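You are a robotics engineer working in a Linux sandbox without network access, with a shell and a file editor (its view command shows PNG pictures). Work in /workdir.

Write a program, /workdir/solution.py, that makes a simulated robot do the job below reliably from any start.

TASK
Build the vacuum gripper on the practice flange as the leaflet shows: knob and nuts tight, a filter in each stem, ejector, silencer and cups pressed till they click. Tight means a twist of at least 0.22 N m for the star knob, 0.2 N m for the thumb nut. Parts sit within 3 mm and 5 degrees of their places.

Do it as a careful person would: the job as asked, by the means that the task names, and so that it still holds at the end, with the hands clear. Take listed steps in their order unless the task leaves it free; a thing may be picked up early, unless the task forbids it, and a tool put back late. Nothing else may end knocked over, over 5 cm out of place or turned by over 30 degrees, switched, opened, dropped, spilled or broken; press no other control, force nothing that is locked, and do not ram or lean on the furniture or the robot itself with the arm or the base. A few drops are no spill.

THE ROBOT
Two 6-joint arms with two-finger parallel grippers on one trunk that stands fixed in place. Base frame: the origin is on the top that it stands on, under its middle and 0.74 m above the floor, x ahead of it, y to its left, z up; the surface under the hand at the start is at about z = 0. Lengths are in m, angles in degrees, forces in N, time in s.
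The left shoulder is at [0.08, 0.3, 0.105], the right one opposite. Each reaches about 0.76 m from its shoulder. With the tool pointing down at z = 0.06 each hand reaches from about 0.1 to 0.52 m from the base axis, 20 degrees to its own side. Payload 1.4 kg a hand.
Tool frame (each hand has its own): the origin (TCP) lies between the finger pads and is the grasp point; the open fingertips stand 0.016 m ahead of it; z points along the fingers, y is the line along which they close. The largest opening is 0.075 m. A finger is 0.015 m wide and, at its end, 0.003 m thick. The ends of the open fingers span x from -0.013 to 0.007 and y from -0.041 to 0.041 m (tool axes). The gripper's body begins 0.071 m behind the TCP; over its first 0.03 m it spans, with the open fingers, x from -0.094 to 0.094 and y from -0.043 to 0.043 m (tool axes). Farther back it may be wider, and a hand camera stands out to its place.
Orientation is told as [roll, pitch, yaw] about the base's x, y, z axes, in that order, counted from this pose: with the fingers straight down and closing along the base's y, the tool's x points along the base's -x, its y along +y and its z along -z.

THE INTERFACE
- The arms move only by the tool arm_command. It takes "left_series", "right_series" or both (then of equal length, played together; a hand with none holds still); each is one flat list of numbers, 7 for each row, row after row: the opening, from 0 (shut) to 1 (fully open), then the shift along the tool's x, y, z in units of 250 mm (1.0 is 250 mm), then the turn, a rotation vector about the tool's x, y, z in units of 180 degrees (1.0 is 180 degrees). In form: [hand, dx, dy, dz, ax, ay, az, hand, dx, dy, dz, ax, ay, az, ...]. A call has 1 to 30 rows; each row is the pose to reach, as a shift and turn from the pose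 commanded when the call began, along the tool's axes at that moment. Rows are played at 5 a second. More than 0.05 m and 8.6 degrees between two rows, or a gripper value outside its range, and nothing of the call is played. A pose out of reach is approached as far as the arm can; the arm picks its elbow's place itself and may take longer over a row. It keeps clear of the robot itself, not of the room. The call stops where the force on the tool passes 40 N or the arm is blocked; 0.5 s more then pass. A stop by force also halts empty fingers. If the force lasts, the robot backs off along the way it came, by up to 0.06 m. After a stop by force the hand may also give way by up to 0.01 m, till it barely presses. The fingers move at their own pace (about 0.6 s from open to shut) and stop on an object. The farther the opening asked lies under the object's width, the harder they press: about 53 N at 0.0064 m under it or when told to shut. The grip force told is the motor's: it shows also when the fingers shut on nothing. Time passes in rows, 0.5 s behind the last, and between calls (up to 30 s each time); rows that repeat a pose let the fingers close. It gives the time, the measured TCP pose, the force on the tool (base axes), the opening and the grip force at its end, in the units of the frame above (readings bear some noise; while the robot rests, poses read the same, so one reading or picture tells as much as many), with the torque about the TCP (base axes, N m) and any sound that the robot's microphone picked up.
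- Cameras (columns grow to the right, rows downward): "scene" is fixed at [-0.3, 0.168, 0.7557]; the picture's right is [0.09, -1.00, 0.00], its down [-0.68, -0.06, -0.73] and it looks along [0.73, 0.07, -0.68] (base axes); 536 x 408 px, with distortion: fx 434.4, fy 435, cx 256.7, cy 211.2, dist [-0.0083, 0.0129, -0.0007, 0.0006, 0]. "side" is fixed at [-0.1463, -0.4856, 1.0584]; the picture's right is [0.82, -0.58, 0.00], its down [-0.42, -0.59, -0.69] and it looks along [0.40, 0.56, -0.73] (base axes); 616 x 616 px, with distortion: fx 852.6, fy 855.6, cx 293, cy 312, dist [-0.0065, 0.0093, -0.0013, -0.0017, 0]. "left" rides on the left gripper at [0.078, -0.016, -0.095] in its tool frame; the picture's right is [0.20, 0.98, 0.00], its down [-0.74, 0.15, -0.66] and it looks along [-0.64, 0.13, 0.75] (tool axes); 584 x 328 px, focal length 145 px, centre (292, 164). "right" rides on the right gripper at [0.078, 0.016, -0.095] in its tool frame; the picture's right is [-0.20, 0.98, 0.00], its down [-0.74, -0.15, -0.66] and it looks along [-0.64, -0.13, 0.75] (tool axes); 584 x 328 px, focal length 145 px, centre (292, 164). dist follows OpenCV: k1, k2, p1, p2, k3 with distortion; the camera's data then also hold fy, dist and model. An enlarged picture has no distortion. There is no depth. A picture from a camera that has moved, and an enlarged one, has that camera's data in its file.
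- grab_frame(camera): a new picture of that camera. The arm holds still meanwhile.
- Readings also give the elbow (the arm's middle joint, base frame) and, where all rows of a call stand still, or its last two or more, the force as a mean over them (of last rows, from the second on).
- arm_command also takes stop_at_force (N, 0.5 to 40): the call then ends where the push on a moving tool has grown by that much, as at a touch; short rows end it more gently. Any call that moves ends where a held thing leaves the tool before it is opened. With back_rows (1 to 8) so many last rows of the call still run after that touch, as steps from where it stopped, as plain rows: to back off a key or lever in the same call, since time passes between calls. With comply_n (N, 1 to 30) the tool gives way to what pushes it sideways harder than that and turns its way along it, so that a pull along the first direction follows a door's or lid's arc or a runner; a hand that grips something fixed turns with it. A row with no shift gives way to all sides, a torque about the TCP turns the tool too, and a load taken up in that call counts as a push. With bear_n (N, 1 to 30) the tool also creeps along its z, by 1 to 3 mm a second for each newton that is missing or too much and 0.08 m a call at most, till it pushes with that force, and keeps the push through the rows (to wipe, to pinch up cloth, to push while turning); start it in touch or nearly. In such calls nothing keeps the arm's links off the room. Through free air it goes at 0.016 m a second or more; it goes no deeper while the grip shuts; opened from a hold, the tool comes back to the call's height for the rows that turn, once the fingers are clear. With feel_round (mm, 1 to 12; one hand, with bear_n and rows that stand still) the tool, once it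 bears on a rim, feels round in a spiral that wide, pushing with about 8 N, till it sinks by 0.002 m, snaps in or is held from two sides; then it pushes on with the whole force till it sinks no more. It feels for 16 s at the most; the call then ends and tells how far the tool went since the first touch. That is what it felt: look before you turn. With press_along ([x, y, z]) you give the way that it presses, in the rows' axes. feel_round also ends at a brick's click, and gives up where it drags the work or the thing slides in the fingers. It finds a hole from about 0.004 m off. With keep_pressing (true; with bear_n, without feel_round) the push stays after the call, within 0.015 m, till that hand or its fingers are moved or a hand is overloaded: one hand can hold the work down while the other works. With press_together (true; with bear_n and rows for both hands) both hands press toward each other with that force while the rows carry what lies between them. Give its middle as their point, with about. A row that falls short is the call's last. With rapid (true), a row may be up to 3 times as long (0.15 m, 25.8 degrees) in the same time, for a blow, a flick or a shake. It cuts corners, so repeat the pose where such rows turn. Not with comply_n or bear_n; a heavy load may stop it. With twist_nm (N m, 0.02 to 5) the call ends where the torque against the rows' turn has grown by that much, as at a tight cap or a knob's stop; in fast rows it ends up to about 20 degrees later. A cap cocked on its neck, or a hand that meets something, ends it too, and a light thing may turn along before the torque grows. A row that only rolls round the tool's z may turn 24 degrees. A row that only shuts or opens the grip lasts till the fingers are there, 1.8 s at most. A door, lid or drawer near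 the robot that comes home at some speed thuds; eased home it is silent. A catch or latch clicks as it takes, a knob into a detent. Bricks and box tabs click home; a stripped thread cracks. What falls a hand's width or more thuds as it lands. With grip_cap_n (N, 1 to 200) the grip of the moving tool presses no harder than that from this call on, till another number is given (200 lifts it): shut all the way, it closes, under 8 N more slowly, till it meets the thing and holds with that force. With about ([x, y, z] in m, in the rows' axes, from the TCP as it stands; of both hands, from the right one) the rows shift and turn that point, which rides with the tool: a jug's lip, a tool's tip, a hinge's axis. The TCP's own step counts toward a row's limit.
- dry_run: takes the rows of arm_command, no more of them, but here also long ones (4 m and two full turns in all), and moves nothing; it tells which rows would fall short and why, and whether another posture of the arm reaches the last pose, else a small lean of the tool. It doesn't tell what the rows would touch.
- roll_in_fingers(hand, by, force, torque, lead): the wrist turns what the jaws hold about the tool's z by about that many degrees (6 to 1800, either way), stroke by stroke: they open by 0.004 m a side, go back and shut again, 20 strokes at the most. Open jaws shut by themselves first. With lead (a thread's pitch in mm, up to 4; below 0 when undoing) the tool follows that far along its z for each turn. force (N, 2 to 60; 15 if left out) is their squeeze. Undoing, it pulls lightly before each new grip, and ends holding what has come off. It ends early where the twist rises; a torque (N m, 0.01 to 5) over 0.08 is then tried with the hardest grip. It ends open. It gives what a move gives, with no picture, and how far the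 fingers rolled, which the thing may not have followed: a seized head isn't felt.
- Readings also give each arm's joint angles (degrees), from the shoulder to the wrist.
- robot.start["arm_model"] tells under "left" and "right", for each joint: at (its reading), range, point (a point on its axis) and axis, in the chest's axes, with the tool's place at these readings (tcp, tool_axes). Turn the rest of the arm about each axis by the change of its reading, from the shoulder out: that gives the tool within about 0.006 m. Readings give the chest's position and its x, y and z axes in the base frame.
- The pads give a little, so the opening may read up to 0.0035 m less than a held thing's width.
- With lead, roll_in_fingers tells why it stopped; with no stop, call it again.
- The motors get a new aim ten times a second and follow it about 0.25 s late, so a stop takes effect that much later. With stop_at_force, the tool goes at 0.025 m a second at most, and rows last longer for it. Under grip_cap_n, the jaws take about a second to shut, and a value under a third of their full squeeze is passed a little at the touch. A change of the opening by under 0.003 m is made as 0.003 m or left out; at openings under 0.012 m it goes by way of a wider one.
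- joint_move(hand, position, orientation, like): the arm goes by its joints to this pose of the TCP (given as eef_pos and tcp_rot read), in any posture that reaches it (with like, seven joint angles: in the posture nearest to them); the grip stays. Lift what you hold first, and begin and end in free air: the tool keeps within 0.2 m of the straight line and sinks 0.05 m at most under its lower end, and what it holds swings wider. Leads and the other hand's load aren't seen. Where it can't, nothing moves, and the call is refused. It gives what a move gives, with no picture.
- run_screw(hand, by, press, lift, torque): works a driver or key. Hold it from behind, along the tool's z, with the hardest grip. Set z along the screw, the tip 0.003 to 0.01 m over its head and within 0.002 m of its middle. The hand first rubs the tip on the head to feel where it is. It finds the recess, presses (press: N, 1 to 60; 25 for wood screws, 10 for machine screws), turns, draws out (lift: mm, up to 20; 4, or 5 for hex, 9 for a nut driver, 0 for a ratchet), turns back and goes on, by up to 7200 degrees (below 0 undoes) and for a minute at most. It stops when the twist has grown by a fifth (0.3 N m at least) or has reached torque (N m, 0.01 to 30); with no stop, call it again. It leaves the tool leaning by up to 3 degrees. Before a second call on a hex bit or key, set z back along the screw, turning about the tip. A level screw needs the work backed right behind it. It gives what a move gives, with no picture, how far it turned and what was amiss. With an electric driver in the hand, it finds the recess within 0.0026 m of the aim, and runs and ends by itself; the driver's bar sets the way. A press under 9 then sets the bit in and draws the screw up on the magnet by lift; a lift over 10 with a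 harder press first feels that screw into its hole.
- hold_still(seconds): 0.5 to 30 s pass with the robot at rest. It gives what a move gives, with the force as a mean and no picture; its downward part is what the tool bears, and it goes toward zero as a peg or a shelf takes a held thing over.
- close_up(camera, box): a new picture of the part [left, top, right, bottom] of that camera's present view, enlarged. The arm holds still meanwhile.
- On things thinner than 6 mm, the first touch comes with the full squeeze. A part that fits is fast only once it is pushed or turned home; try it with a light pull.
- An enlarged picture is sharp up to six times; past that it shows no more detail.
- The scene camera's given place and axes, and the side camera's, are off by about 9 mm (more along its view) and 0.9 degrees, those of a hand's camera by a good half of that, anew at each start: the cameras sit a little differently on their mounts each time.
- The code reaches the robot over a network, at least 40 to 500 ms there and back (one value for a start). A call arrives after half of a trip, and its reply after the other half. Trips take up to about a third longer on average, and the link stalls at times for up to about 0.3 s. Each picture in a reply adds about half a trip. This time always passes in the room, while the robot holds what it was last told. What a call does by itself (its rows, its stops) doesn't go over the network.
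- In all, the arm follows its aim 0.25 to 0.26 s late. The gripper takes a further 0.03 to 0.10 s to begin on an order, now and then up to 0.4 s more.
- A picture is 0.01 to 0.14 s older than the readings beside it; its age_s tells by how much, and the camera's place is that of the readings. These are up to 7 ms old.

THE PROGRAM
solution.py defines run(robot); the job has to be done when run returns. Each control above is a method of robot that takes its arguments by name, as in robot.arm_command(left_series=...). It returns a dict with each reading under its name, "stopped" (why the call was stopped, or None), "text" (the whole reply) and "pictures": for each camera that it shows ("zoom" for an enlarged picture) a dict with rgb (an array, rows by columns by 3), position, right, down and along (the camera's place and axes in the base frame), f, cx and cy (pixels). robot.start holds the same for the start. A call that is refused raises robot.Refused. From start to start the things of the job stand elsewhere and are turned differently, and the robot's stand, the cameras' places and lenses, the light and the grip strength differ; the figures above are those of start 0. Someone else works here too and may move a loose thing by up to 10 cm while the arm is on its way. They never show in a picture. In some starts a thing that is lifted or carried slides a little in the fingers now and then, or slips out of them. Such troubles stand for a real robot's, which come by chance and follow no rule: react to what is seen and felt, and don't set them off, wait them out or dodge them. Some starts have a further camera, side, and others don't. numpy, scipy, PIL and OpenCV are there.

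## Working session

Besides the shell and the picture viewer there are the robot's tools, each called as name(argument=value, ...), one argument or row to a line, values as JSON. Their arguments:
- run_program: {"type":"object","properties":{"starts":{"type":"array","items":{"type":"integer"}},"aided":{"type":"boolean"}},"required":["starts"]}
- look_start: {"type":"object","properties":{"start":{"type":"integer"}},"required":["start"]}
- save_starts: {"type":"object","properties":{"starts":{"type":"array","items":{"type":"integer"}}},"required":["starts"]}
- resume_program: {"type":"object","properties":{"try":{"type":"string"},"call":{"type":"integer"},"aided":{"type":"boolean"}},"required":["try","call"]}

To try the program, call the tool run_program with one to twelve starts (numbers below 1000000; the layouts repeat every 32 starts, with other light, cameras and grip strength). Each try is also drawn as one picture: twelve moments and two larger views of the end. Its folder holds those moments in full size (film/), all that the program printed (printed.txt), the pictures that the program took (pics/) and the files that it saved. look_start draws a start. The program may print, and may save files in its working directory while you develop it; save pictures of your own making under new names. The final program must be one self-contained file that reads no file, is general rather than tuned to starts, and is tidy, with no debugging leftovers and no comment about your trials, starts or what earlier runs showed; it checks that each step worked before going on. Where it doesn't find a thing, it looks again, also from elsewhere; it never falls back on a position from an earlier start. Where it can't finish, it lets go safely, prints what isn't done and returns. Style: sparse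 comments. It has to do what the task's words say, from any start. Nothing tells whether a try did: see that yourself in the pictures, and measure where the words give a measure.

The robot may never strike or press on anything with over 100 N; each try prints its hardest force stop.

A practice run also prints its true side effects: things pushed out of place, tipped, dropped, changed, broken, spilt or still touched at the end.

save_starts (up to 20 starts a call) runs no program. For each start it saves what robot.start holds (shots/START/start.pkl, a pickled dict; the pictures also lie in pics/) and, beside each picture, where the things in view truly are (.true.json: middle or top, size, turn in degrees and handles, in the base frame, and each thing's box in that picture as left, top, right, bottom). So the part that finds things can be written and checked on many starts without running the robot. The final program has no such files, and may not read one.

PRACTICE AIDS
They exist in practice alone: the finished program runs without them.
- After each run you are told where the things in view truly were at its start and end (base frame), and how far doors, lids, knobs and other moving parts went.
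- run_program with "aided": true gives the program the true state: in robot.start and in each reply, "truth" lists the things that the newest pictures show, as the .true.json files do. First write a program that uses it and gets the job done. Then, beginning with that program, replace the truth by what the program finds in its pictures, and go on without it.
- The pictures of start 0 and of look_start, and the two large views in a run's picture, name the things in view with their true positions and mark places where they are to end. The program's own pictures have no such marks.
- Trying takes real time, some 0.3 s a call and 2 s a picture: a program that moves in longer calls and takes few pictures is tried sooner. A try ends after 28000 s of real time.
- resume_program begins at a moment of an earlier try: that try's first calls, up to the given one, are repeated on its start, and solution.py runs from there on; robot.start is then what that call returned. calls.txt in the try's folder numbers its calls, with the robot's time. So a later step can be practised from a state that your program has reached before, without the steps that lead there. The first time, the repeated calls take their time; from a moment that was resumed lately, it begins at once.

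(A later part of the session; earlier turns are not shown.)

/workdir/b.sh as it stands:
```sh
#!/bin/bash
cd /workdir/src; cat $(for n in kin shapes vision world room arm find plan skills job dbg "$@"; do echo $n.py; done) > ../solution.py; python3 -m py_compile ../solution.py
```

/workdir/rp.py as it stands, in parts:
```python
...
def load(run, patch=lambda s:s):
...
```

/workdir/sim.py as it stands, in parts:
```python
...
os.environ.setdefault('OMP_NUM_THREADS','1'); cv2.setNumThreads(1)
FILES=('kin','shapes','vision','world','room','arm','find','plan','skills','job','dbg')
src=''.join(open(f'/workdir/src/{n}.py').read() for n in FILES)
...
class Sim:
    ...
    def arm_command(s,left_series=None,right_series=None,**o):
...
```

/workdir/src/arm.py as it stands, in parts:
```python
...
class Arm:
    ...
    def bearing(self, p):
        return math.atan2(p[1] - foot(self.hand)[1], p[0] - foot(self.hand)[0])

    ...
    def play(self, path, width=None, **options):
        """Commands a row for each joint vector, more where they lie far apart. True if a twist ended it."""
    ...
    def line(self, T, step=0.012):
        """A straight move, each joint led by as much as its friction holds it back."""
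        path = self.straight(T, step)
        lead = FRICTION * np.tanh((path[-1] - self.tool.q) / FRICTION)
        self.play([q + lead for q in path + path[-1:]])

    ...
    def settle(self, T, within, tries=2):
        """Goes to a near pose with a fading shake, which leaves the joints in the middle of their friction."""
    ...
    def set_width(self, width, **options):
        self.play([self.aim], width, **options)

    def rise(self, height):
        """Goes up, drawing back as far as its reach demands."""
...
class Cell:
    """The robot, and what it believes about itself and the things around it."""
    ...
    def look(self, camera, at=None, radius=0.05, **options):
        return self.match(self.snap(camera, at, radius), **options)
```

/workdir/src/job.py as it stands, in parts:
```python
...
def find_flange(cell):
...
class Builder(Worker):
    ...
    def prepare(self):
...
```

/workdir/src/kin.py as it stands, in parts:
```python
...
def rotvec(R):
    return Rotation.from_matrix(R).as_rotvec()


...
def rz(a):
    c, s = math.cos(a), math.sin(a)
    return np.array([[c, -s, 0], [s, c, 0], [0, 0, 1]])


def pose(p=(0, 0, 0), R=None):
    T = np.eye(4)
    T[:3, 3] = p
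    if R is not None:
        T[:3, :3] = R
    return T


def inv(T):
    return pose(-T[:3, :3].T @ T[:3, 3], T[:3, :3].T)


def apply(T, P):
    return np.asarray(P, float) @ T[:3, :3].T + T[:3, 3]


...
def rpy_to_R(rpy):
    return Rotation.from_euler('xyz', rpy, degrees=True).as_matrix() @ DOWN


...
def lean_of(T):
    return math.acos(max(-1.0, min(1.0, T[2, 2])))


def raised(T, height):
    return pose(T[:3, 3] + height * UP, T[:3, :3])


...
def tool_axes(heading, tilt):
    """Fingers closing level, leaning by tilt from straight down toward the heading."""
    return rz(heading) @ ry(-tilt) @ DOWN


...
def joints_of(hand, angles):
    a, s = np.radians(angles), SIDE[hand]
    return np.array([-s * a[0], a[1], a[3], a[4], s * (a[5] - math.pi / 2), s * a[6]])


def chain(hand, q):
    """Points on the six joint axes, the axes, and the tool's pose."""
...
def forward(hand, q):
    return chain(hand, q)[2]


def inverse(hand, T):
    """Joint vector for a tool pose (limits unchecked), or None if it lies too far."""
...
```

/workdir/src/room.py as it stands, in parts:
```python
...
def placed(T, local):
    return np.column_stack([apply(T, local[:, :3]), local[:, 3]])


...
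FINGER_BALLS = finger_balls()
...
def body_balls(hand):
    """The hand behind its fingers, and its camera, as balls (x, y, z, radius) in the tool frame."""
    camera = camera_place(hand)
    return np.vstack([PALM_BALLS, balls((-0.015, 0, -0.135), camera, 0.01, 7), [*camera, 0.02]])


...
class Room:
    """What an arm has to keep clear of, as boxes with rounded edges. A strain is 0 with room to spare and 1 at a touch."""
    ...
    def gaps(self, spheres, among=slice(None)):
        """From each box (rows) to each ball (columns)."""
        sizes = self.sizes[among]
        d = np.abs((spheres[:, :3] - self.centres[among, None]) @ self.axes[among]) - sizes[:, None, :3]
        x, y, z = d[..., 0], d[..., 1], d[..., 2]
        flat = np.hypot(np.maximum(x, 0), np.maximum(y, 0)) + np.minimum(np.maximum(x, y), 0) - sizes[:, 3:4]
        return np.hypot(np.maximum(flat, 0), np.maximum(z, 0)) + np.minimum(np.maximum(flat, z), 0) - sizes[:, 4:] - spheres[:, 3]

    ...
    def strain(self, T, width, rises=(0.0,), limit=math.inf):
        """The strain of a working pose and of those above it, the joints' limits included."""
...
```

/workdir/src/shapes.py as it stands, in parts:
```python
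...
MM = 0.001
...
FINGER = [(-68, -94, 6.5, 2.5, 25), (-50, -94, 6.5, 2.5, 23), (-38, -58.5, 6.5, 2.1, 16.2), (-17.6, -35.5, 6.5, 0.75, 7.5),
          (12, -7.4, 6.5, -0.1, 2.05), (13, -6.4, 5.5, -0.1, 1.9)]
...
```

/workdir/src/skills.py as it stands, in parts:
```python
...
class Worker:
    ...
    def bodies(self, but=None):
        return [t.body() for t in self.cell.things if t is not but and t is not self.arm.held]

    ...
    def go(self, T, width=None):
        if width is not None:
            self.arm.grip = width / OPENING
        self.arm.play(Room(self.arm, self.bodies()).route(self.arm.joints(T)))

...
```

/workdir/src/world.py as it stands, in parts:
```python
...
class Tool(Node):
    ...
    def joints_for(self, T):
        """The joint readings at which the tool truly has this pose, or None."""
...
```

```bash
cd /workdir; cat top.py | head -40; cat > t.py <<'E'
import pickle,numpy as np,math
lay=pickle.load(open('lay.pkl','rb'))
for n in range(32):
    L=lay[n]; out=[]
    for t in L['things']:
        if t['name']=='keeper plate':
            c=np.array(t['centre'][:2]); a=math.radians(t['yaw']); v=np.array([-math.sin(a),math.cos(a)])*0.05
            dl=[np.linalg.norm(c+s*v-[0.06,0.3]) for s in(-1,0,1)]; dr=[np.linalg.norm(c+s*v-[0.06,-0.3]) for s in(-1,0,1)]
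            out.append(f"({c[0]:.2f},{c[1]:5.2f}) yaw {t['yaw']:5.0f} L {min(dl):.3f}/{dl[1]:.3f} R {min(dr):.3f}/{dr[1]:.3f}")
    print(n,' | '.join(out))
E
python3 t.py; nproc; free -g
```

```text
"""top view of the layouts in the flange's frame"""
import sys; sys.argv=sys.argv[:1]+sys.argv[1:]
import sim; from sim import *
def top(S,size=500,objs=None):
    im=np.full((size*3//4,size,3),235,np.uint8); back=inv(S.flange.T); k=size/1.2
    def px(P): Q=apply(back,P); return np.c_[size/2+Q[:,0]*k, size*0.3-Q[:,1]*k]
    for o in sorted(objs or S.objs,key=lambda o:o.T[2,3]):
        for s in o.shape.solids:
            cv2.fillConvexPoly(im,cv2.convexHull((px(apply(o.T,s.outline[0]))*16).astype(np.int32)),COL[s.cue][::-1],cv2.LINE_AA,4)
    for h in SIDE:
        c=px(foot(h)[None])[0]
        for r in (0.045,0.6,0.7): cv2.circle(im,tuple(int(v) for v in c),int(r*k),(200,0,200),1)
    c=px(np.zeros((1,3)))[0]; cv2.circle(im,tuple(int(v) for v in c),int(0.05*k),(0,0,0),1)
    return im
if __name__=='__main__':
    ims=[]
    for n in map(int,sys.argv[1:]):
        im=top(Sim(n,True)); cv2.putText(im,str(n),(5,20),0,0.7,(0,0,0),2); ims.append(im)
    while len(ims)%4: ims.append(ims[0]*0)
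    cv2.imwrite('/workdir/v/top.png',np.vstack([np.hstack(ims[i:i+4]) for i in range(0,len(ims),4)]))
0 (0.75, 0.44) yaw   -47 L 0.665/0.707 R 0.962/1.012 | (0.80, 0.38) yaw   -47 L 0.708/0.748 R 0.960/1.010
1 (0.67, 0.36) yaw   -24 L 0.590/0.613 R 0.852/0.899 | (0.74, 0.33) yaw   -24 L 0.656/0.677 R 0.880/0.925
2 (0.69, 0.37) yaw   -43 L 0.593/0.630 R 0.870/0.920 | (0.74, 0.32) yaw   -43 L 0.644/0.678 R 0.872/0.921
3 (0.38, 0.50) yaw    -5 L 0.350/0.378 R 0.813/0.861 | (0.45, 0.49) yaw    -5 L 0.414/0.437 R 0.838/0.884
4 (0.64, 0.37) yaw   -43 L 0.543/0.580 R 0.833/0.883 | (0.69, 0.32) yaw   -43 L 0.594/0.628 R 0.833/0.882
5 (0.36, 0.48) yaw    -6 L 0.327/0.355 R 0.793/0.841 | (0.43, 0.48) yaw    -6 L 0.391/0.415 R 0.817/0.864
6 (0.36, 0.07) yaw   -18 L 0.370/0.384 R 0.431/0.477 | (0.43, 0.04) yaw   -18 L 0.440/0.452 R 0.465/0.508
7 (0.75, 0.37) yaw   -26 L 0.665/0.689 R 0.911/0.958 | (0.81, 0.34) yaw   -26 L 0.728/0.751 R 0.939/0.985
8 (0.70, 0.42) yaw   -41 L 0.610/0.649 R 0.911/0.961 | (0.75, 0.37) yaw   -41 L 0.660/0.696 R 0.913/0.963
9 (0.76, 0.39) yaw   -55 L 0.662/0.706 R 0.932/0.982 | (0.80, 0.33) yaw   -55 L 0.701/0.743 R 0.923/0.973
10 (0.67, 0.34) yaw   -45 L 0.573/0.610 R 0.835/0.885 | (0.72, 0.29) yaw   -45 L 0.625/0.659 R 0.836/0.886
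11 (0.61, 0.38) yaw   -59 L 0.512/0.558 R 0.831/0.877 | (0.65, 0.32) yaw   -59 L 0.546/0.589 R 0.807/0.855
12 (0.67, 0.39) yaw   -42 L 0.576/0.613 R 0.868/0.918 | (0.72, 0.34) yaw   -42 L 0.628/0.662 R 0.871/0.921
13 (0.73, 0.45) yaw   -63 L 0.635/0.683 R 0.955/1.001 | (0.76, 0.38) yaw   -63 L 0.657/0.704 R 0.929/0.977
14 (0.77, 0.34) yaw   -41 L 0.681/0.715 R 0.907/0.957 | (0.83, 0.29) yaw   -41 L 0.738/0.769 R 0.920/0.969
15 (0.74, 0.39) yaw   -30 L 0.654/0.684 R 0.917/0.965 | (0.80, 0.35) yaw   -30 L 0.715/0.742 R 0.938/0.986
16 (0.76, 0.41) yaw   -43 L 0.667/0.706 R 0.942/0.992 | (0.81, 0.36) yaw   -43 L 0.716/0.752 R 0.947/0.996
17 (0.69, 0.39) yaw   -78 L 0.591/0.641 R 0.897/0.937 | (0.71, 0.32) yaw   -78 L 0.601/0.650 R 0.855/0.898
18 (0.75, 0.40) yaw   -40 L 0.662/0.698 R 0.934/0.984 | (0.81, 0.35) yaw   -40 L 0.714/0.748 R 0.943/0.993
19 (0.66, 0.35) yaw   -59 L 0.559/0.604 R 0.841/0.889 | (0.70, 0.29) yaw   -59 L 0.596/0.638 R 0.822/0.871
20 (0.66, 0.39) yaw   -21 L 0.588/0.611 R 0.873/0.920 | (0.73, 0.37) yaw   -21 L 0.653/0.674 R 0.901/0.947
21 (0.63, 0.42) yaw   -35 L 0.545/0.580 R 0.869/0.919 | (0.69, 0.38) yaw   -35 L 0.599/0.631 R 0.876/0.926
22 (0.77, 0.38) yaw   -51 L 0.677/0.718 R 0.936/0.986 | (0.82, 0.32) yaw   -51 L 0.721/0.760 R 0.933/0.983
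23 (0.70, 0.39) yaw   -40 L 0.612/0.648 R 0.891/0.941 | (0.76, 0.34) yaw   -40 L 0.666/0.699 R 0.899/0.948
24 (0.72, 0.40) yaw   -29 L 0.635/0.665 R 0.912/0.960 | (0.78, 0.37) yaw   -29 L 0.696/0.723 R 0.933/0.981
25 (0.72, 0.38) yaw   -17 L 0.644/0.663 R 0.903/0.947 | (0.79, 0.36) yaw   -17 L 0.712/0.729 R 0.939/0.982
26 (0.70, 0.38) yaw   -20 L 0.622/0.643 R 0.885/0.930 | (0.77, 0.35) yaw   -20 L 0.688/0.707 R 0.916/0.960
27 (0.78, 0.35) yaw   -41 L 0.687/0.722 R 0.920/0.969 | (0.83, 0.30) yaw   -41 L 0.742/0.774 R 0.932/0.981
28 (0.69, 0.48) yaw   -46 L 0.612/0.656 R 0.953/1.002 | (0.74, 0.43) yaw   -46 L 0.652/0.693 R 0.946/0.996
29 (0.66, 0.35) yaw   -23 L 0.583/0.605 R 0.838/0.885 | (0.73, 0.32) yaw   -23 L 0.650/0.669 R 0.867/0.912
30 (0.77, 0.48) yaw   -56 L 0.683/0.730 R 1.004/1.053 | (0.81, 0.42) yaw   -56 L 0.714/0.759 R 0.990/1.039
31 (0.69, 0.42) yaw   -78 L 0.591/0.641 R 0.916/0.955 | (0.70, 0.35) yaw   -78 L 0.597/0.647 R 0.873/0.914
2
               total        used        free      shared  buff/cache   available
Mem:               3           0           3           0           0           3
Swap:              0           0           0
```

```bash
cd /workdir; grep -v "candidate\|route\|   look\|stroke" runs/041_start94/notes.txt | cut -c1-220 | head -70; cat calls2.py
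```

```text
[11 10] leaflet left 0.56 [-56. 280.   0.] [0. 0. 4.]
[12 10] found frame left [538.5 514.2  -0. ] [  -0.     0.  -114.7]
[13 10] found keeper left [773.4 482.2  11.1] [ -0.   -0.3 124. ]
[14 10] found keeper left [811.1 421.3  12.8] [  0.1  -0.5 123.8]
[15 10] leaflet side 0.83 [-60. 288.   0.] [0. 0. 0.]
[16 10] found tray side [362.2   0.4  -0. ] [  -0.    -0.  -144.9]
[17 10] found cup side [183.8 -10.7   0. ] [-0.  0. -0.]
[18 10] found cup side [236.6 102.4   0. ] [-0.  0. -0.]
[19 10] found cup side [305.2 162.5   0. ] [-0.  0. -0.]
[20 10] found cup side [388.7 197.1   0. ] [-0. -0.  0.]
[22 10] found knob scene [406.9 314.8   0. ] [0. 0. 0.]
[23 10] found nut scene [203.5 291.4   0. ] [ 0. -0. -0.]
[24 10] found nut scene [274.4 286.5   0. ] [ 0. -0. -0.]
[24 10] ===== frame 0 real 37 cpu 6
[24 10] drag [773.3 481.3  12.2] [ -0.1  -0.1 124. ] -> [643.8 414.9   0. ] [  0.    0.  114.2] [  0.   59.5 -60. ]
[30 26]    loosened keeper 0.79 -> 0.79
[34 35]   drawn [716.69 446.43   3.91] [718.79 446.41   6.81] [1.7 0.7 0.7]
[35 37]   drawn [698.51 438.12   0.5 ] [702.64 439.55   5.75] [1.1 0.6 1. ]
[36 38]   drawn [680.26 429.92   0.5 ] [687.27 430.66   5.34] [2.4 1.3 0.7]
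[37 40]   drawn [661.97 421.84   0.5 ] [669.99 424.04   4.78] [0.3 0.4 1. ]
[38 41]   drawn [643.62 413.88   0.5 ] [651.83 416.51   5.54] [ 2.2 -0.7  1.5]
[39 42]   drawn [625.22 406.05   0.5 ] [634.21 409.28   4.76] [1.4 0.6 0.9]
[40 44]   drawn [606.76 398.36   0.5 ] [616.2  400.22   4.94] [1.1 0.1 0.7]
[41 45]   drawn [588.24 390.8    0.5 ] [597.7  393.5    4.73] [1.  0.4 1.4]
[46 51] found keeper left [634.7 418.9   1.4] [  0.2   0.3 120.5]
[46 51] set aside keeper [634.7 418.9   1.4] [  0.2   0.3 120.5] -> [384.6 530.1  -0. ] [  0.    0.  125.3] 0.96
[51 58] take keeper [ 0.7  -0.22 -0.5 ] [-0.3 -0.5  0.6]
[52 59] took keeper 0.0326 [ 4.1 -0.  16.5] [-138.9   -0.    90. ]
[55 62] lifted [ 3.3  0.2 17.1] [-139.    -0.1   90.3] [ 0.   0.5 -0.6]
[58 68]   at [ 0.8 -3.3  0.5] [-0.9  0.2  0.1] [-0.9 -1.6  3.7]
[67 84] take frame [ 0.01 -0.44 -0.14] [ 0.  -0.3  0.2]
[68 85] took frame 0.048 [ 6.1  0.  19.1] [180.   37.1   0. ]
[71 88] lifted [ 5.8  0.2 19.4] [179.9  36.4   0.2] [ 0.3 -0.3 -3.6]
[83 108]   at [ 0.9 -0.7 34.3] [-0.1 -0.2 -0.1] [ 0.8  0.4 -2.8]
[84 110]   at [ 0.3  0.8 21.3] [ 0.2 -0.  -0. ] [-0.6 -0.7 -0.9]
[85 112]   at [-1.6 -0.4 -0.1] [-0.2  0.   0.2] [-2.5 -0.7  2.9]
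[89 116] inspect frame 0.92 [-0.1  0.3  0.3] [ 0.   0.2 -0. ]
[89 116] ===== knob 1 real 151 cpu 18
[97 134] take knob [-1.36 -0.41 -1.44] [-0.3 -0.4 -0.4]
[98 135] took knob 0.0339 [ 7.4 -0.  22. ] [-144.3  -10.3  104. ]
[101 138] lifted [ 7.3  0.1 21.8] [-144.2  -10.4  103.9] [ 0.3 -0.8 -0.6]
[108 153]   at [ 0.2  0.6 18.4] [ -0.1   0.1 -82.9] [-0.8 -0.3 -0.7]
[109 155]   at [ 0.  -0.9  7.5] [  0.   -0.1 -83. ] [ 1.4 -1.1  3.1]
[110 156]   at [ 0.5 -0.3  7.3] [ -0.   -0.1 -83.5] [ 2.4 -1.1  6.1]
[121 178]    loosened knob 0.78 -> 0.78
[180 322] STOP None stopped in row 12 (left hand): the torque grew by the amount asked; the commanded pose is now the measured one
[190 332] tight [0.24 0.27 0.12 0.28 0.31 0.37 0.31 0.6  0.38 0.44]
[194 335]    loosened knob 0.78 -> 0.71
[194 335] inspect knob 0.78 [ 0.2 -0.5 -0. ] [  0.1   0.  -82.8]
[194 335] ===== stem 2 real 371 cpu 24
[196 339]    loosened tray 0.56 -> 0.56
[199 344]    loosened tray 0.61 -> 0.00
[202 351] take stem [ 0.43 -0.4  -0.89] [-0.3  1.5 -0.8]
[203 352] took stem 0.0208 [12.8  0.  33.1] [148.8  11.6 -71.6]
[206 355]    loosened stem 0.59 -> 0.59
[206 355] lifted [12.4  0.  33. ] [148.7  11.7 -71.7] [-0.4  0.8 -1. ]
[208 358]    loosened stem 0.80 -> 0.78
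[216 374]   at [-0.3 -0.2 14.8] [-0.2 -0.1 25.9] [0.8 0.2 0.2]
[217 376]   at [-0.6  0.   8.7] [ 0.5  0.2 25.9] [-1.1  0.7  3.2]
[227 392]   at [ 0.1 -0.7 12.9] [-0.1 -0.1 25.9] [ 2.8  0.5 -0.2]
[228 394]   at [ 0.4 -0.   0.2] [-0.1  0.1 25.7] [ 0.9 -0.4 -0.8]
[229 396]   at [-0.3  0.   0. ] [ 0.4  0.2 25.7] [0.9 0.6 2.5]
[233 400] inspect stem 0.90 [-0.   0.1  0.3] [-0.2  0.  25.8]
[233 400] ===== stem 3 real 428 cpu 26
[235 405]    loosened tray 0.04 -> 0.04
[238 409]    loosened tray 0.00 -> 0.00
[240 414] take stem [-0.83  0.61 -0.43] [ 0.3  0.1 -0.6]
[241 415] took stem 0.0208 [10.4 -0.  32.5] [158.2   3.8 -80.6]
[244 418]    loosened stem 0.78 -> 0.73
[244 418] lifted [ 9.5  0.1 32.9] [157.2   4.  -80.7] [ 0.1  0.3 -0.7]
import pickle, sys, numpy as np
np.set_printoptions(precision=1, suppress=True, linewidth=220)
run,a,b=sys.argv[1],int(sys.argv[2]),int(sys.argv[3])
for n,nm,arg,r in pickle.load(open(f'/workdir/runs/{run}/log.pkl','rb')):
    if a<=n<=b:
        h='right' if 'right_series' in arg else 'left'
        s=np.array(arg.get(h+'_series',[])).reshape(-1,7)
        t=[(x['name'],np.round(np.array(x['centre'])*1e3),x.get('tilt')) for x in (r.get('truth') or []) if len(sys.argv)>4 and sys.argv[4] in x['name']] if nm!='arm_command' else ''
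        print(n,r.get('clock'),nm,len(s) or '',s[-1,0] if len(s) else '',{k:v for k,v in arg.items() if 'series' not in k},np.array(r.get(h+'_eef_pos',[]))*1e3,'w',r.get(h+'_gripper_width'),'gf',r.get(h+'_gripper_force'),r.get(h+'_wrist_force'),r.get('heard') or '',(r['stopped'] or '')[:60],t)
```

```bash
cd /workdir; cat > t.py <<'E'
import sys,pickle,numpy as np,math
exec(open('src/kin.py').read())
np.set_printoptions(precision=1,suppress=True,linewidth=200)
for run in ['041_start94','041_start88','041_start64','041_start71','041_start80','041_start89']:
    LOG=pickle.load(open(f'runs/{run}/log.pkl','rb'))
    rows=[]
    for n,nm,a,r in LOG:
        if 'left_eef_pos' in r:
            T=pose(r['left_eef_pos'],rpy_to_R(r['left_tcp_rot'])); told=joints_of('left',r['left_joint angles']); q=inverse('left',T)
            rows.append((np.degrees(told[2]),n,np.degrees(told),None if q is None else np.degrees(q-told),(T[:3,3]-forward('left',told)[:3,3])*1e3,np.array(r['left_elbow'])*1e3-chain('left',told)[0][2]*1e3,np.hypot(*(T[:2,3]-[0.06,0.3]))))
    rows.sort(key=lambda r:r[0]); print(run)
    for r in rows[:2]+rows[len(rows)//2:len(rows)//2+1]+rows[-1:]: print('  ',*r[1:-1],'%.3f'%r[-1])
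E
python3 t.py
```

```text
041_start94
   350 [ 14.9  39.2  38.5  82.1 -35.8 -51.8] [-0. -0.  0. -0. -0.  0.] [ 0.1 -0.1  0.2] [ 0.3 -0.   0.5] 0.472
   349 [ 14.9  38.7  39.9  81.1 -35.8 -51.8] [-0.   0.2 -0.2  0.2 -0.  -0.1] [ 0.1 -0.3 -0.2] [ 0.2  0.5 -0.2] 0.472
   36 [13.5 53.5 69.8 10.3  6.1 67. ] [-0.   0.  -0.   0.1  0.  -0. ] [-0.3 -0.2 -0.5] [ 0.2 -0.1  0.1] 0.635
   60 [ 34.3  11.4 126.3   5.4  -0.5   1.2] [ 0.  -0.1  0.   0.  -0.  -0. ] [-0.2  0.1  0.3] [-0.6  0.4  0. ] 0.390
041_start88
   328 [ 15.3  39.9  27.8  85.8 -36.5 -51.3] [-0.  -0.3  0.5 -0.3  0.   0. ] [-0.1 -0.   0. ] [0.5 0.  0.6] 0.476
   329 [ 15.3  39.9  27.8  85.8 -36.5 -51.3] [-0.  -0.1  0.2 -0.2  0.   0. ] [0.  0.1 0.1] [0.5 0.  0.6] 0.476
   149 [-2.  34.9 66.9 73.8 16.5 70. ] [-0.   0.   0.1 -0.  -0.1  0. ] [-0.2 -0.5 -0.4] [-0.1 -0.1 -0.5] 0.427
   103 [  1.7 -18.3 143.3  42.6  10.1  30.6] [ 0. -0.  0. -0.  0. -0.] [-0.1  0.2 -0. ] [ 0.1 -0.2  0.5] 0.187
041_start64
   964 [34.  42.6 40.  72.1  0.2 -1.8] [-0.   0.  -0.1  0.1  0.  -0. ] [-0.   0.1  0.3] [ 0.4 -0.2 -0.3] 0.497
   1024 [34.4 42.8 40.1 71.8 -0.1 -2.2] [ 0.   0.1 -0.3  0.2  0.1 -0. ] [-0.1  0.5  0.4] [-0.5  0.4  0.2] 0.498
   306 [-26.7  29.3  83.   46.8  -0.2   1. ] [-0.  -0.1  0.   0.1  0.1 -0. ] [-0.2  0.1  0.4] [-0.2  0.  -0.1] 0.443
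   165 [-16.6 -33.6 149.1  48.2  11.8  47.3] [-0.1 -0.  -0.   0.1  0.   0. ] [-0.3 -0.1  0. ] [-0.3 -0.1  0.1] 0.160
041_start71
   64 [  1.1  67.9  40.9  14.1 -21.6 -93. ] [-0.   0.   0.  -0.1 -0.1  0. ] [ 0.1 -0.3 -0.2] [ 0.4 -0.2 -0.3] 0.723
   65 [  1.2  68.1  41.5  13.  -21.8 -92.8] [-0. -0. -0. -0.  0. -0.] [ 0.1 -0.3  0.3] [ 0.1 -0.6  0.5] 0.724
   199 [-10.   27.2  79.1  74.3  22.5  92.7] [-0.1 -0.   0.1 -0.  -0.   0.1] [-0.1 -0.4 -0.2] [ 0.6 -0.6  0.2] 0.393
   97 [ 21.6 -29.7 156.8  14.9   0.3  -1.7] [-0. -0. -0.  0. -0. -0.] [ 0.2 -0.2  0.2] [ 0.  -0.4 -0.3] 0.234
041_start80
   418 [ 2.6 40.5 46.1 84.2 13.4 59.8] [-0.  -0.   0.1 -0.1  0.   0. ] [ 0.2 -0.  -0.2] [-0.3  0.3  0.3] 0.450
   80 [ 5.9 64.7 46.9  6.1 -4.2 58.5] [ 0.   0.1 -0.2  0.2  0.  -0. ] [0.1 0.4 0.2] [-0.4  0.3  0.1] 0.710
   69 [ 8.7 41.1 80.7 21.7 -2.9 56.2] [-0.1  0.  -0.   0.1 -0.1  0. ] [ 0.1 -0.8  0.1] [-0.2 -0.4  0.3] 0.557
   526 [-41.  -29.9 148.6  49.4  10.5  47.1] [ 0.1  0.  -0.  -0.  -0.1 -0.1] [0.1 0.  0.1] [ 0.2 -0.2  0. ] 0.153
041_start89
   809 [ 7.2 33.3 43.8 85.2  1.1 -1.4] [-0.  -0.1  0.2 -0.1 -0.   0. ] [-0.1 -0.5  0.1] [0.5 0.4 0.1] 0.421
   808 [ 7.2 33.2 43.9 85.2  1.1 -1.4] [-0.  -0.1  0.2 -0.2 -0.   0. ] [ 0.  -0.4 -0.2] [-0.1  0.3 -0.1] 0.421
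   146 [-7.4 26.2 79.3 73.1 16.8 88.7] [-0.  -0.   0.1 -0.1 -0.   0.1] [ 0.  -0.3 -0.3] [-0.4 -0.4  0.1] 0.394
   95 [ 10.9 -29.9 154.8  20.9   0.5  -2.8] [ 0.  -0.   0.  -0.1 -0.  -0. ] [0.1 0.  0. ] [0.7 0.  0. ] 0.223
```

```bash
cd /workdir; cat > src/x.py <<'E'


def main(robot):
    cell = Cell(robot); arm = cell.arms[0]
    def T_at(r): 
        R = tool_axes(0.0, math.radians(60)) @ rz(math.radians(-60))
        return pose([0.06 + r, 0.3, 0.13], R)
    arm.play([np.r_[arm.aim[0], arm.aim[1]-0.3, arm.aim[2:]], inverse('left', raised(T_at(0.55),0.08))])
    arm.play([inverse('left', T_at(0.68))] * 3)
    rs = np.arange(0.69, 0.81, 0.005)
    def rows(Ts):
        s = []
        for T in Ts:
            D = inv(arm.command) @ T
            s += [1.0, *(D[:3, 3] / 0.25), *(rotvec(D[:3, :3]) / math.pi)]
        return [float(v) for v in s]
    print('last in reach', max(r for r in np.arange(0.69,0.81,0.001) if inverse('left', T_at(r)) is not None))
    r = robot.dry_run(left_series=rows([T_at(r) for r in rs])); print(r['text'][:900])
    for r_ in np.arange(0.70, 0.80, 0.01):
        r = robot.arm_command(left_series=rows([T_at(r_)] * 4)); arm.command = T_at(r_)
        far = [k for k in r if 'reach' in k]
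        print('%.3f' % r_, np.array(r['left_eef_pos']) * 1e3 - [60, 300, 0], r['left_joint angles'], r['left_tcp_rot'], r['stopped'], [r[k] for k in far])
        if r['stopped']: break
E
./b.sh x
```

```text
(no output)
```

run_program(
  starts=[94,88,71],
)

```text
start 94: the program ran to its end; ended at 8 s after 5 calls; force stops 0; side effects: none; picture: runs/042_start94/film.png
truly, at the start (base frame, m): gripper frame middle [0.535, 0.511, 0.02], turned -115.0 degrees; cup stem middle [0.453, 0.037, 0.029], turned -145.0 degrees; filter middle [0.424, 0.078, 0.016], turned -145.0 degrees; cup stem middle [0.413, 0.009, 0.029], turned -145.0 degrees; filter middle [0.385, 0.05, 0.016], turned -145.0 degrees; cup stem middle [0.374, -0.018, 0.029], turned -145.0 degrees; filter middle [0.345, 0.023, 0.016], turned -145.0 degrees; cup stem middle [0.335, -0.046, 0.029], turned -145.0 degrees; filter middle [0.306, -0.005, 0.016], turned -145.0 degrees; keeper plate middle [0.768, 0.479, 0.016], turned -56.0 degrees; keeper plate middle [0.809, 0.42, 0.016], turned -56.0 degrees; star knob middle [0.403, 0.313, 0.008], turned -152.0 degrees; suction cup middle [0.386, 0.196, 0.018], turned -111.0 degrees; suction cup middle [0.303, 0.162, 0.018], turned -96.0 degrees; suction cup middle [0.235, 0.103, 0.018], turned -164.0 degrees; suction cup middle [0.182, -0.009, 0.018], turned -152.0 degrees
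truly, at the end (base frame, m): gripper frame middle [0.535, 0.511, 0.02], turned -115.0 degrees; cup stem middle [0.453, 0.037, 0.029], turned -145.0 degrees; filter middle [0.424, 0.078, 0.016], turned -145.0 degrees; cup stem middle [0.413, 0.009, 0.029], turned -145.0 degrees; filter middle [0.385, 0.05, 0.016], turned -145.0 degrees; cup stem middle [0.374, -0.018, 0.029], turned -145.0 degrees; filter middle [0.345, 0.023, 0.016], turned -145.0 degrees; cup stem middle [0.335, -0.046, 0.029], turned -145.0 degrees; filter middle [0.306, -0.005, 0.016], turned -145.0 degrees; keeper plate middle [0.768, 0.479, 0.016], turned -56.0 degrees; keeper plate middle [0.809, 0.42, 0.016], turned -56.0 degrees; star knob middle [0.403, 0.313, 0.008], turned -152.0 degrees; suction cup middle [0.386, 0.196, 0.018], turned -111.0 degrees; suction cup middle [0.303, 0.162, 0.018], turned -96.0 degrees; suction cup middle [0.235, 0.103, 0.018], turned -164.0 degrees; suction cup middle [0.182, -0.009, 0.018], turned -152.0 degrees
last in reach 0.705
left hand would fall short: row 5, 6, 7, 8, 9, 10, 11, 12, 13, 14, 15, 16, 17, 18, 19, 20, 21, 22, 23, 24, 25 (row 5: the arm is stretched; short by 0.003 m and 0.0 degrees; no clear posture reaches the last pose from here)
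0.700 [696.3   1.6  96.8] [-4.1, 66.3, 0.0, 28.8, 29.0, 86.2, 57.7] [-52.2, -24.3, 71.8] None []
0.710 [699.7   2.2  92.1] [-4.1, 73.1, 0.0, 15.7, 35.9, 86.2, 57.7] [-51.5, -24.0, 71.5] stopped in row 2 (left hand): the arm was blocked; the commanded pose is now the measured one ['row 1 (row 1: the arm is stretched; short by 0.004 m and 0.0 degrees)']
calls 5 real 6 cpu 1

start 88: the program ran to its end; ended at 17 s after 14 calls; force stops 0; side effects: none; picture: runs/042_start88/film.png
truly, at the start (base frame, m): gripper frame middle [0.592, 0.501, 0.02], turned -159.0 degrees; cup stem middle [0.456, 0.03, 0.029], turned -136.0 degrees; filter middle [0.422, 0.066, 0.016], turned -136.0 degrees; cup stem middle [0.422, -0.003, 0.029], turned -136.0 degrees; filter middle [0.387, 0.033, 0.016], turned -136.0 degrees; cup stem middle [0.387, -0.036, 0.029], turned -136.0 degrees; filter middle [0.353, 0.0, 0.016], turned -136.0 degrees; cup stem middle [0.353, -0.069, 0.029], turned -136.0 degrees; filter middle [0.318, -0.033, 0.016], turned -136.0 degrees; keeper plate middle [0.717, 0.4, 0.016], turned -29.0 degrees; keeper plate middle [0.78, 0.366, 0.016], turned -29.0 degrees; star knob middle [0.247, 0.31, 0.008], turned -134.0 degrees; suction cup middle [0.455, 0.143, 0.018], turned -162.0 degrees; suction cup middle [0.363, 0.19, 0.018], turned -96.0 degrees; suction cup middle [0.305, 0.106, 0.018], turned -148.0 degrees; suction cup middle [0.231, 0.056, 0.018], turned -125.0 degrees
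truly, at the end (base frame, m): gripper frame middle [0.592, 0.501, 0.02], turned -159.0 degrees; cup stem middle [0.456, 0.03, 0.029], turned -136.0 degrees; filter middle [0.422, 0.066, 0.016], turned -136.0 degrees; cup stem middle [0.422, -0.003, 0.029], turned -136.0 degrees; filter middle [0.387, 0.033, 0.016], turned -136.0 degrees; cup stem middle [0.387, -0.036, 0.029], turned -136.0 degrees; filter middle [0.353, 0.0, 0.016], turned -136.0 degrees; cup stem middle [0.353, -0.069, 0.029], turned -136.0 degrees; filter middle [0.318, -0.033, 0.016], turned -136.0 degrees; keeper plate middle [0.717, 0.4, 0.016], turned -29.0 degrees; keeper plate middle [0.78, 0.366, 0.016], turned -29.0 degrees; star knob middle [0.247, 0.31, 0.008], turned -134.0 degrees; suction cup middle [0.455, 0.143, 0.018], turned -162.0 degrees; suction cup middle [0.363, 0.19, 0.018], turned -96.0 degrees; suction cup middle [0.305, 0.106, 0.018], turned -148.0 degrees; suction cup middle [0.231, 0.056, 0.018], turned -125.0 degrees
last in reach 0.705
left hand would fall short: row 5, 6, 7, 8, 9, 10, 11, 12, 13, 14, 15, 16, 17, 18, 19, 20, 21, 22, 23, 24, 25 (row 5: the arm is stretched; short by 0.004 m and 0.0 degrees; no clear posture reaches the last pose from here)
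0.700 [698.7   1.1 130.2] [-4.0, 62.9, 0.0, 30.7, 26.5, 86.3, 57.9] [-56.3, -25.7, 73.7] None []
0.710 [702.9   0.5 121.4] [-3.9, 69.7, 0.0, 18.4, 33.2, 86.4, 57.9] [-55.0, -25.3, 73.1] None ['row 1 (row 1: the arm is stretched; short by 0.005 m and 0.0 degrees)']
0.720 [703.9   0.8 118.2] [-4.0, 70.2, 0.0, 18.0, 33.2, 86.4, 57.9] [-54.9, -25.2, 73.1] None ['row 1 (row 1: the arm is stretched; short by 0.009 m and 0.0 degrees)']
0.730 [705.2   1.  130.5] [-3.9, 69.6, 0.0, 17.7, 32.6, 86.4, 57.9] [-56.5, -25.8, 73.7] None ['row 1 (row 1: the arm is stretched; short by 0.01 m and 0.0 degrees)']
0.740 [706.    1.  132.6] [-3.9, 69.6, 0.0, 17.4, 32.5, 86.4, 57.9] [-56.9, -25.9, 73.9] None ['row 1 (row 1: the arm is stretched; short by 0.01 m and 0.0 degrees)']
0.750 [706.    1.  132.6] [-3.9, 69.6, 0.0, 17.4, 32.5, 86.4, 57.9] [-56.9, -25.9, 73.9] None ['row 1 (row 1: the arm is stretched; short by 0.01 m and 0.0 degrees)']
0.760 [706.8   0.8 130.3] [-3.9, 69.8, 0.0, 17.5, 32.0, 86.4, 57.9] [-57.0, -25.9, 74.0] None ['row 1 (row 1: the arm is stretched; short by 0.009 m and 0.0 degrees)']
0.770 [706.9   0.7 136.3] [-3.9, 70.0, 0.0, 16.2, 32.7, 86.4, 57.9] [-57.6, -26.1, 74.2] None ['row 1 (row 1: the arm is stretched; short by 0.01 m and 0.0 degrees)']
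0.780 [707.7   0.9 134.5] [-3.9, 70.3, 0.0, 16.1, 32.5, 86.4, 57.9] [-57.5, -26.1, 74.2] None ['row 1 (row 1: the arm is stretched; short by 0.01 m and 0.0 degrees)']
0.790 [708.1   0.7 131.1] [-3.9, 70.4, 0.0, 16.4, 32.3, 86.4, 57.9] [-57.3, -26.0, 74.1] None ['row 1 (row 1: the arm is stretched; short by 0.01 m and 0.0 degrees)']
0.800 [708.    0.7 131.3] [-3.9, 70.4, 0.0, 16.4, 32.3, 86.4, 57.9] [-57.3, -26.0, 74.1] None ['row 1 (row 1: the arm is stretched; short by 0.01 m and 0.0 degrees)']
calls 14 real 12 cpu 1

start 71: the program ran to its end; ended at 16 s after 14 calls; force stops 0; side effects: none; picture: runs/042_start71/film.png
truly, at the start (base frame, m): gripper frame middle [0.544, 0.436, 0.02], turned -140.0 degrees; cup stem middle [0.485, 0.101, 0.029], turned -140.0 degrees; filter middle [0.453, 0.14, 0.016], turned -140.0 degrees; cup stem middle [0.448, 0.071, 0.029], turned -140.0 degrees; filter middle [0.416, 0.109, 0.016], turned -140.0 degrees; cup stem middle [0.411, 0.04, 0.029], turned -140.0 degrees; filter middle [0.379, 0.079, 0.016], turned -140.0 degrees; cup stem middle [0.374, 0.01, 0.029], turned -140.0 degrees; filter middle [0.342, 0.048, 0.016], turned -140.0 degrees; keeper plate middle [0.746, 0.369, 0.016], turned -26.0 degrees; keeper plate middle [0.81, 0.338, 0.016], turned -26.0 degrees; star knob middle [0.307, 0.229, 0.008], turned -128.0 degrees; suction cup middle [0.332, 0.288, 0.018], turned -132.0 degrees; suction cup middle [0.288, 0.111, 0.018], turned -155.0 degrees; suction cup middle [0.162, 0.105, 0.018], turned -173.0 degrees; suction cup middle [0.151, -0.053, 0.018], turned -168.0 degrees
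truly, at the end (base frame, m): gripper frame middle [0.544, 0.436, 0.02], turned -140.0 degrees; cup stem middle [0.485, 0.101, 0.029], turned -140.0 degrees; filter middle [0.453, 0.14, 0.016], turned -140.0 degrees; cup stem middle [0.448, 0.071, 0.029], turned -140.0 degrees; filter middle [0.416, 0.109, 0.016], turned -140.0 degrees; cup stem middle [0.411, 0.04, 0.029], turned -140.0 degrees; filter middle [0.379, 0.079, 0.016], turned -140.0 degrees; cup stem middle [0.374, 0.01, 0.029], turned -140.0 degrees; filter middle [0.342, 0.048, 0.016], turned -140.0 degrees; keeper plate middle [0.746, 0.369, 0.016], turned -26.0 degrees; keeper plate middle [0.81, 0.338, 0.016], turned -26.0 degrees; star knob middle [0.307, 0.229, 0.008], turned -128.0 degrees; suction cup middle [0.332, 0.288, 0.018], turned -132.0 degrees; suction cup middle [0.288, 0.111, 0.018], turned -155.0 degrees; suction cup middle [0.162, 0.105, 0.018], turned -173.0 degrees; suction cup middle [0.151, -0.053, 0.018], turned -168.0 degrees
last in reach 0.705
left hand would fall short: row 5, 6, 7, 8, 9, 10, 11, 12, 13, 14, 15, 16, 17, 18, 19, 20, 21, 22, 23, 24, 25 (row 5: the arm is stretched; short by 0.004 m and 0.0 degrees; no clear posture reaches the last pose from here)
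0.700 [699.7   1.1 134.4] [-4.0, 62.6, 0.0, 30.8, 26.1, 86.5, 57.9] [-56.9, -25.9, 74.0] None []
0.710 [705.4   1.  131.7] [-3.9, 68.6, 0.0, 19.6, 31.5, 86.6, 57.9] [-56.8, -25.9, 73.9] None ['row 1 (row 1: the arm is stretched; short by 0.005 m and 0.0 degrees)']
0.720 [705.4   1.1 132.1] [-3.9, 68.5, 0.0, 19.6, 31.4, 86.5, 57.9] [-56.8, -26.0, 74.0] None ['row 1 (row 1: the arm is stretched; short by 0.01 m and 0.0 degrees)']
0.730 [705.4   1.  132.2] [-3.9, 68.5, 0.0, 19.6, 31.5, 86.5, 57.9] [-56.8, -26.0, 74.0] None ['row 1 (row 1: the arm is stretched; short by 0.01 m and 0.0 degrees)']
0.740 [705.4   1.  132.2] [-3.9, 68.5, 0.0, 19.6, 31.5, 86.5, 57.9] [-56.8, -26.0, 74.0] None ['row 1 (row 1: the arm is stretched; short by 0.01 m and 0.0 degrees)']
0.750 [706.    0.5 131.3] [-3.9, 69.4, 0.0, 18.0, 32.2, 86.6, 57.9] [-56.8, -26.0, 73.9] None ['row 1 (row 1: the arm is stretched; short by 0.01 m and 0.0 degrees)']
0.760 [705.8   0.8 131.9] [-3.9, 69.4, 0.0, 17.9, 32.2, 86.5, 57.9] [-56.9, -26.0, 74.0] None ['row 1 (row 1: the arm is stretched; short by 0.01 m and 0.0 degrees)']
0.770 [706.4   1.3 130.6] [-3.9, 70.0, 0.0, 17.0, 32.5, 86.5, 57.9] [-56.8, -25.9, 74.0] None ['row 1 (row 1: the arm is stretched; short by 0.01 m and 0.0 degrees)']
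0.780 [706.3   0.8 131.5] [-3.9, 70.0, 0.0, 16.8, 32.7, 86.5, 57.9] [-56.8, -26.0, 74.0] None ['row 1 (row 1: the arm is stretched; short by 0.01 m and 0.0 degrees)']
0.790 [706.3   0.7 131.5] [-3.9, 70.0, 0.0, 16.8, 32.7, 86.5, 57.9] [-56.8, -26.0, 74.0] None ['row 1 (row 1: the arm is stretched; short by 0.01 m and 0.0 degrees)']
0.800 [707.2   0.3 129.7] [-3.8, 71.0, 0.0, 15.2, 33.3, 86.6, 57.9] [-56.9, -26.0, 74.0] None ['row 1 (row 1: the arm is stretched; short by 0.01 m and 0.0 degrees)']
calls 14 real 12 cpu 0
```

```bash
cd /workdir; cat > src/x.py <<'E'


def main(robot):
    cell = Cell(robot); b = Builder(cell, find_flange(cell)); b.prepare(); arm = b.arm
    room = Room(arm, b.bodies())
    fin = np.array([(x, y, z) for z, x0, x1, y0, y1 in FINGER for x in (x0, x1) for y in (-y1, y1)]) * MM
    box = np.array([(x, y, z) for x in (-94, 8) for y in (-43, 43) for z in (-71, -101)]) * MM
    for tilt, roll in ((0, 0), (55, 0), (66, 0), (-45, 0), (-56, 0), (72, 90), (72, -90), (80, 90), (66, 60), (66, -60)):
        best = (math.inf, None)
        for x, y, slew in itertools.product(np.arange(0.2, 0.75, 0.04), np.arange(-0.1, 0.62, 0.04), np.radians([0, 45, -45, 90, -90])):
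            p = np.array([x, y, 0.0])
            T = pose(p, tool_axes(arm.bearing(p) + slew, math.radians(tilt)) @ rz(math.radians(roll)))
            B = placed(T, np.vstack([FINGER_BALLS, body_balls(arm.hand)])); T = raised(T, -(B[:, 2] - B[:, 3]).min()); B = placed(T, np.vstack([FINGER_BALLS, body_balls(arm.hand)]))
            if room.gaps(B).min() < 0.03: continue
            s = room.strain(raised(T, 0.02), 0, (0, 0.03), best[0]) + 0.05 * abs(slew)
            if s < best[0] and arm.tool.joints_for(raised(T, -0.03)) is not None: best = (s, T)
        if best[0] > 0.9: print(tilt, roll, 'no place', best[0]); continue
        T = best[1]
        try:
            b.go(raised(T, 0.04), 0.0); arm.set_width(0); arm.settle(raised(T, 0.02), 0.001)
            for c in [arm.camera] + cell.fixed: cell.look(c, arm.tool.p, 0.12)
            arm.settle(raised(T, 0.012), 0.001); out = []
            for h in np.arange(0.008, -0.035, -0.003):
                arm.line(raised(T, h), 0.003); miss = arm.T[2, 3] - T[2, 3] - h
                B = placed(arm.T, body_balls(arm.hand))
                out.append((h * 1e3, miss * 1e3, arm.force[2], apply(arm.T, fin)[:, 2].min() * 1e3, apply(arm.T, box)[:, 2].min() * 1e3, (B[-1, 2] - B[-1, 3]) * 1e3, (B[:16, 2] - B[:16, 3]).min() * 1e3, 180 - math.degrees(lean_of(arm.T))))
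                if len(out) > 3 and abs(min(out[-1][3:7]) - min(out[-3][3:7])) < 2.0: break
            print(tilt, roll, np.round(T[:3, 3], 2), 'h miss fz finger box camball palmballs tilt'); print(np.array(out)[-5:].round(1))
            arm.rise(0.06)
        except Trouble as t: print(tilt, roll, t); arm.rise(0.06)
E
./b.sh x; OMP_NUM_THREADS=1 python3 - <<'E'
import re
s=open('/workdir/sim.py').read()
s=s.replace("FILES=('kin','shapes','vision','world','room','arm','find','plan','skills','job','dbg')","FILES=('kin','shapes','vision','world','room','arm','find','plan','skills','job','dbg')+tuple(os.environ.get('X','').split())")
open('/workdir/sim.py','w').write(s)
E
X=x timeout 500 python3 sim.py mock 3 | cut -c1-200 | grep -v "^ \["
```

```text
--- 3
0 0 [0.2  0.54 0.01] h miss fz finger box camball palmballs tilt
[[  2.    0.5   0.    2.1  86.1  90.   73.2   0.1]
55 0 [0.2  0.54 0.03] h miss fz finger box camball palmballs tilt
[[-16.    0.2   0.    1.4  47.7 -15.9  44.1  55. ]
66 0 [0.48 0.38 0.05] h miss fz finger box camball palmballs tilt
[[-22.    0.7   0.   20.5  52.8 -21.5  49.6  66.1]
-45 0 [0.2  0.54 0.03] h miss fz finger box camball palmballs tilt
[[-22.    0.4   0.  -19.9  -5.1 113.5 -11.1  44.9]
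-56 0 [0.2  0.54 0.05] h miss fz finger box camball palmballs tilt
[[-22.    0.3   0.  -20.9  -9.2 126.8 -14.4  55.9]
72 90 [0.64 0.54 0.02] h miss fz finger box camball palmballs tilt
[[-16.   -1.    0.    1.7 -10.7   2.4 -16.7  71.8]
72 -90 [0.2  0.54 0.02] h miss fz finger box camball palmballs tilt
[[-16.    0.3   0.    2.8  -9.7  33.6 -15.7  72. ]
80 90 [0.64 0.58 0.04] h miss fz finger box camball palmballs tilt
[[-22.   -0.7   0.   -0.3 -16.3  -5.4 -22.5  79.9]
66 60 [0.44 0.3  0.03] h miss fz finger box camball palmballs tilt
[[-19.    0.8   0.    2.    2.4 -18.5   1.5  66.1]
66 -60 [0.64 0.54 0.01] h miss fz finger box camball palmballs tilt
[[ -1.    1.6   0.    0.9   1.2   5.6   0.4  66.2]
calls 218 real 11 cpu 12
3: sim 327s pics 33 aside 0 drags 0 troubles 0 BAD ['frame', 'knob', 'stem', 'stem', 'stem', 'stem', 'keeper', 'keeper', 'nut', 'nut', 'silencer', 'ejector', 'filter', 'filter', 'filter', 'filter', 'c
```

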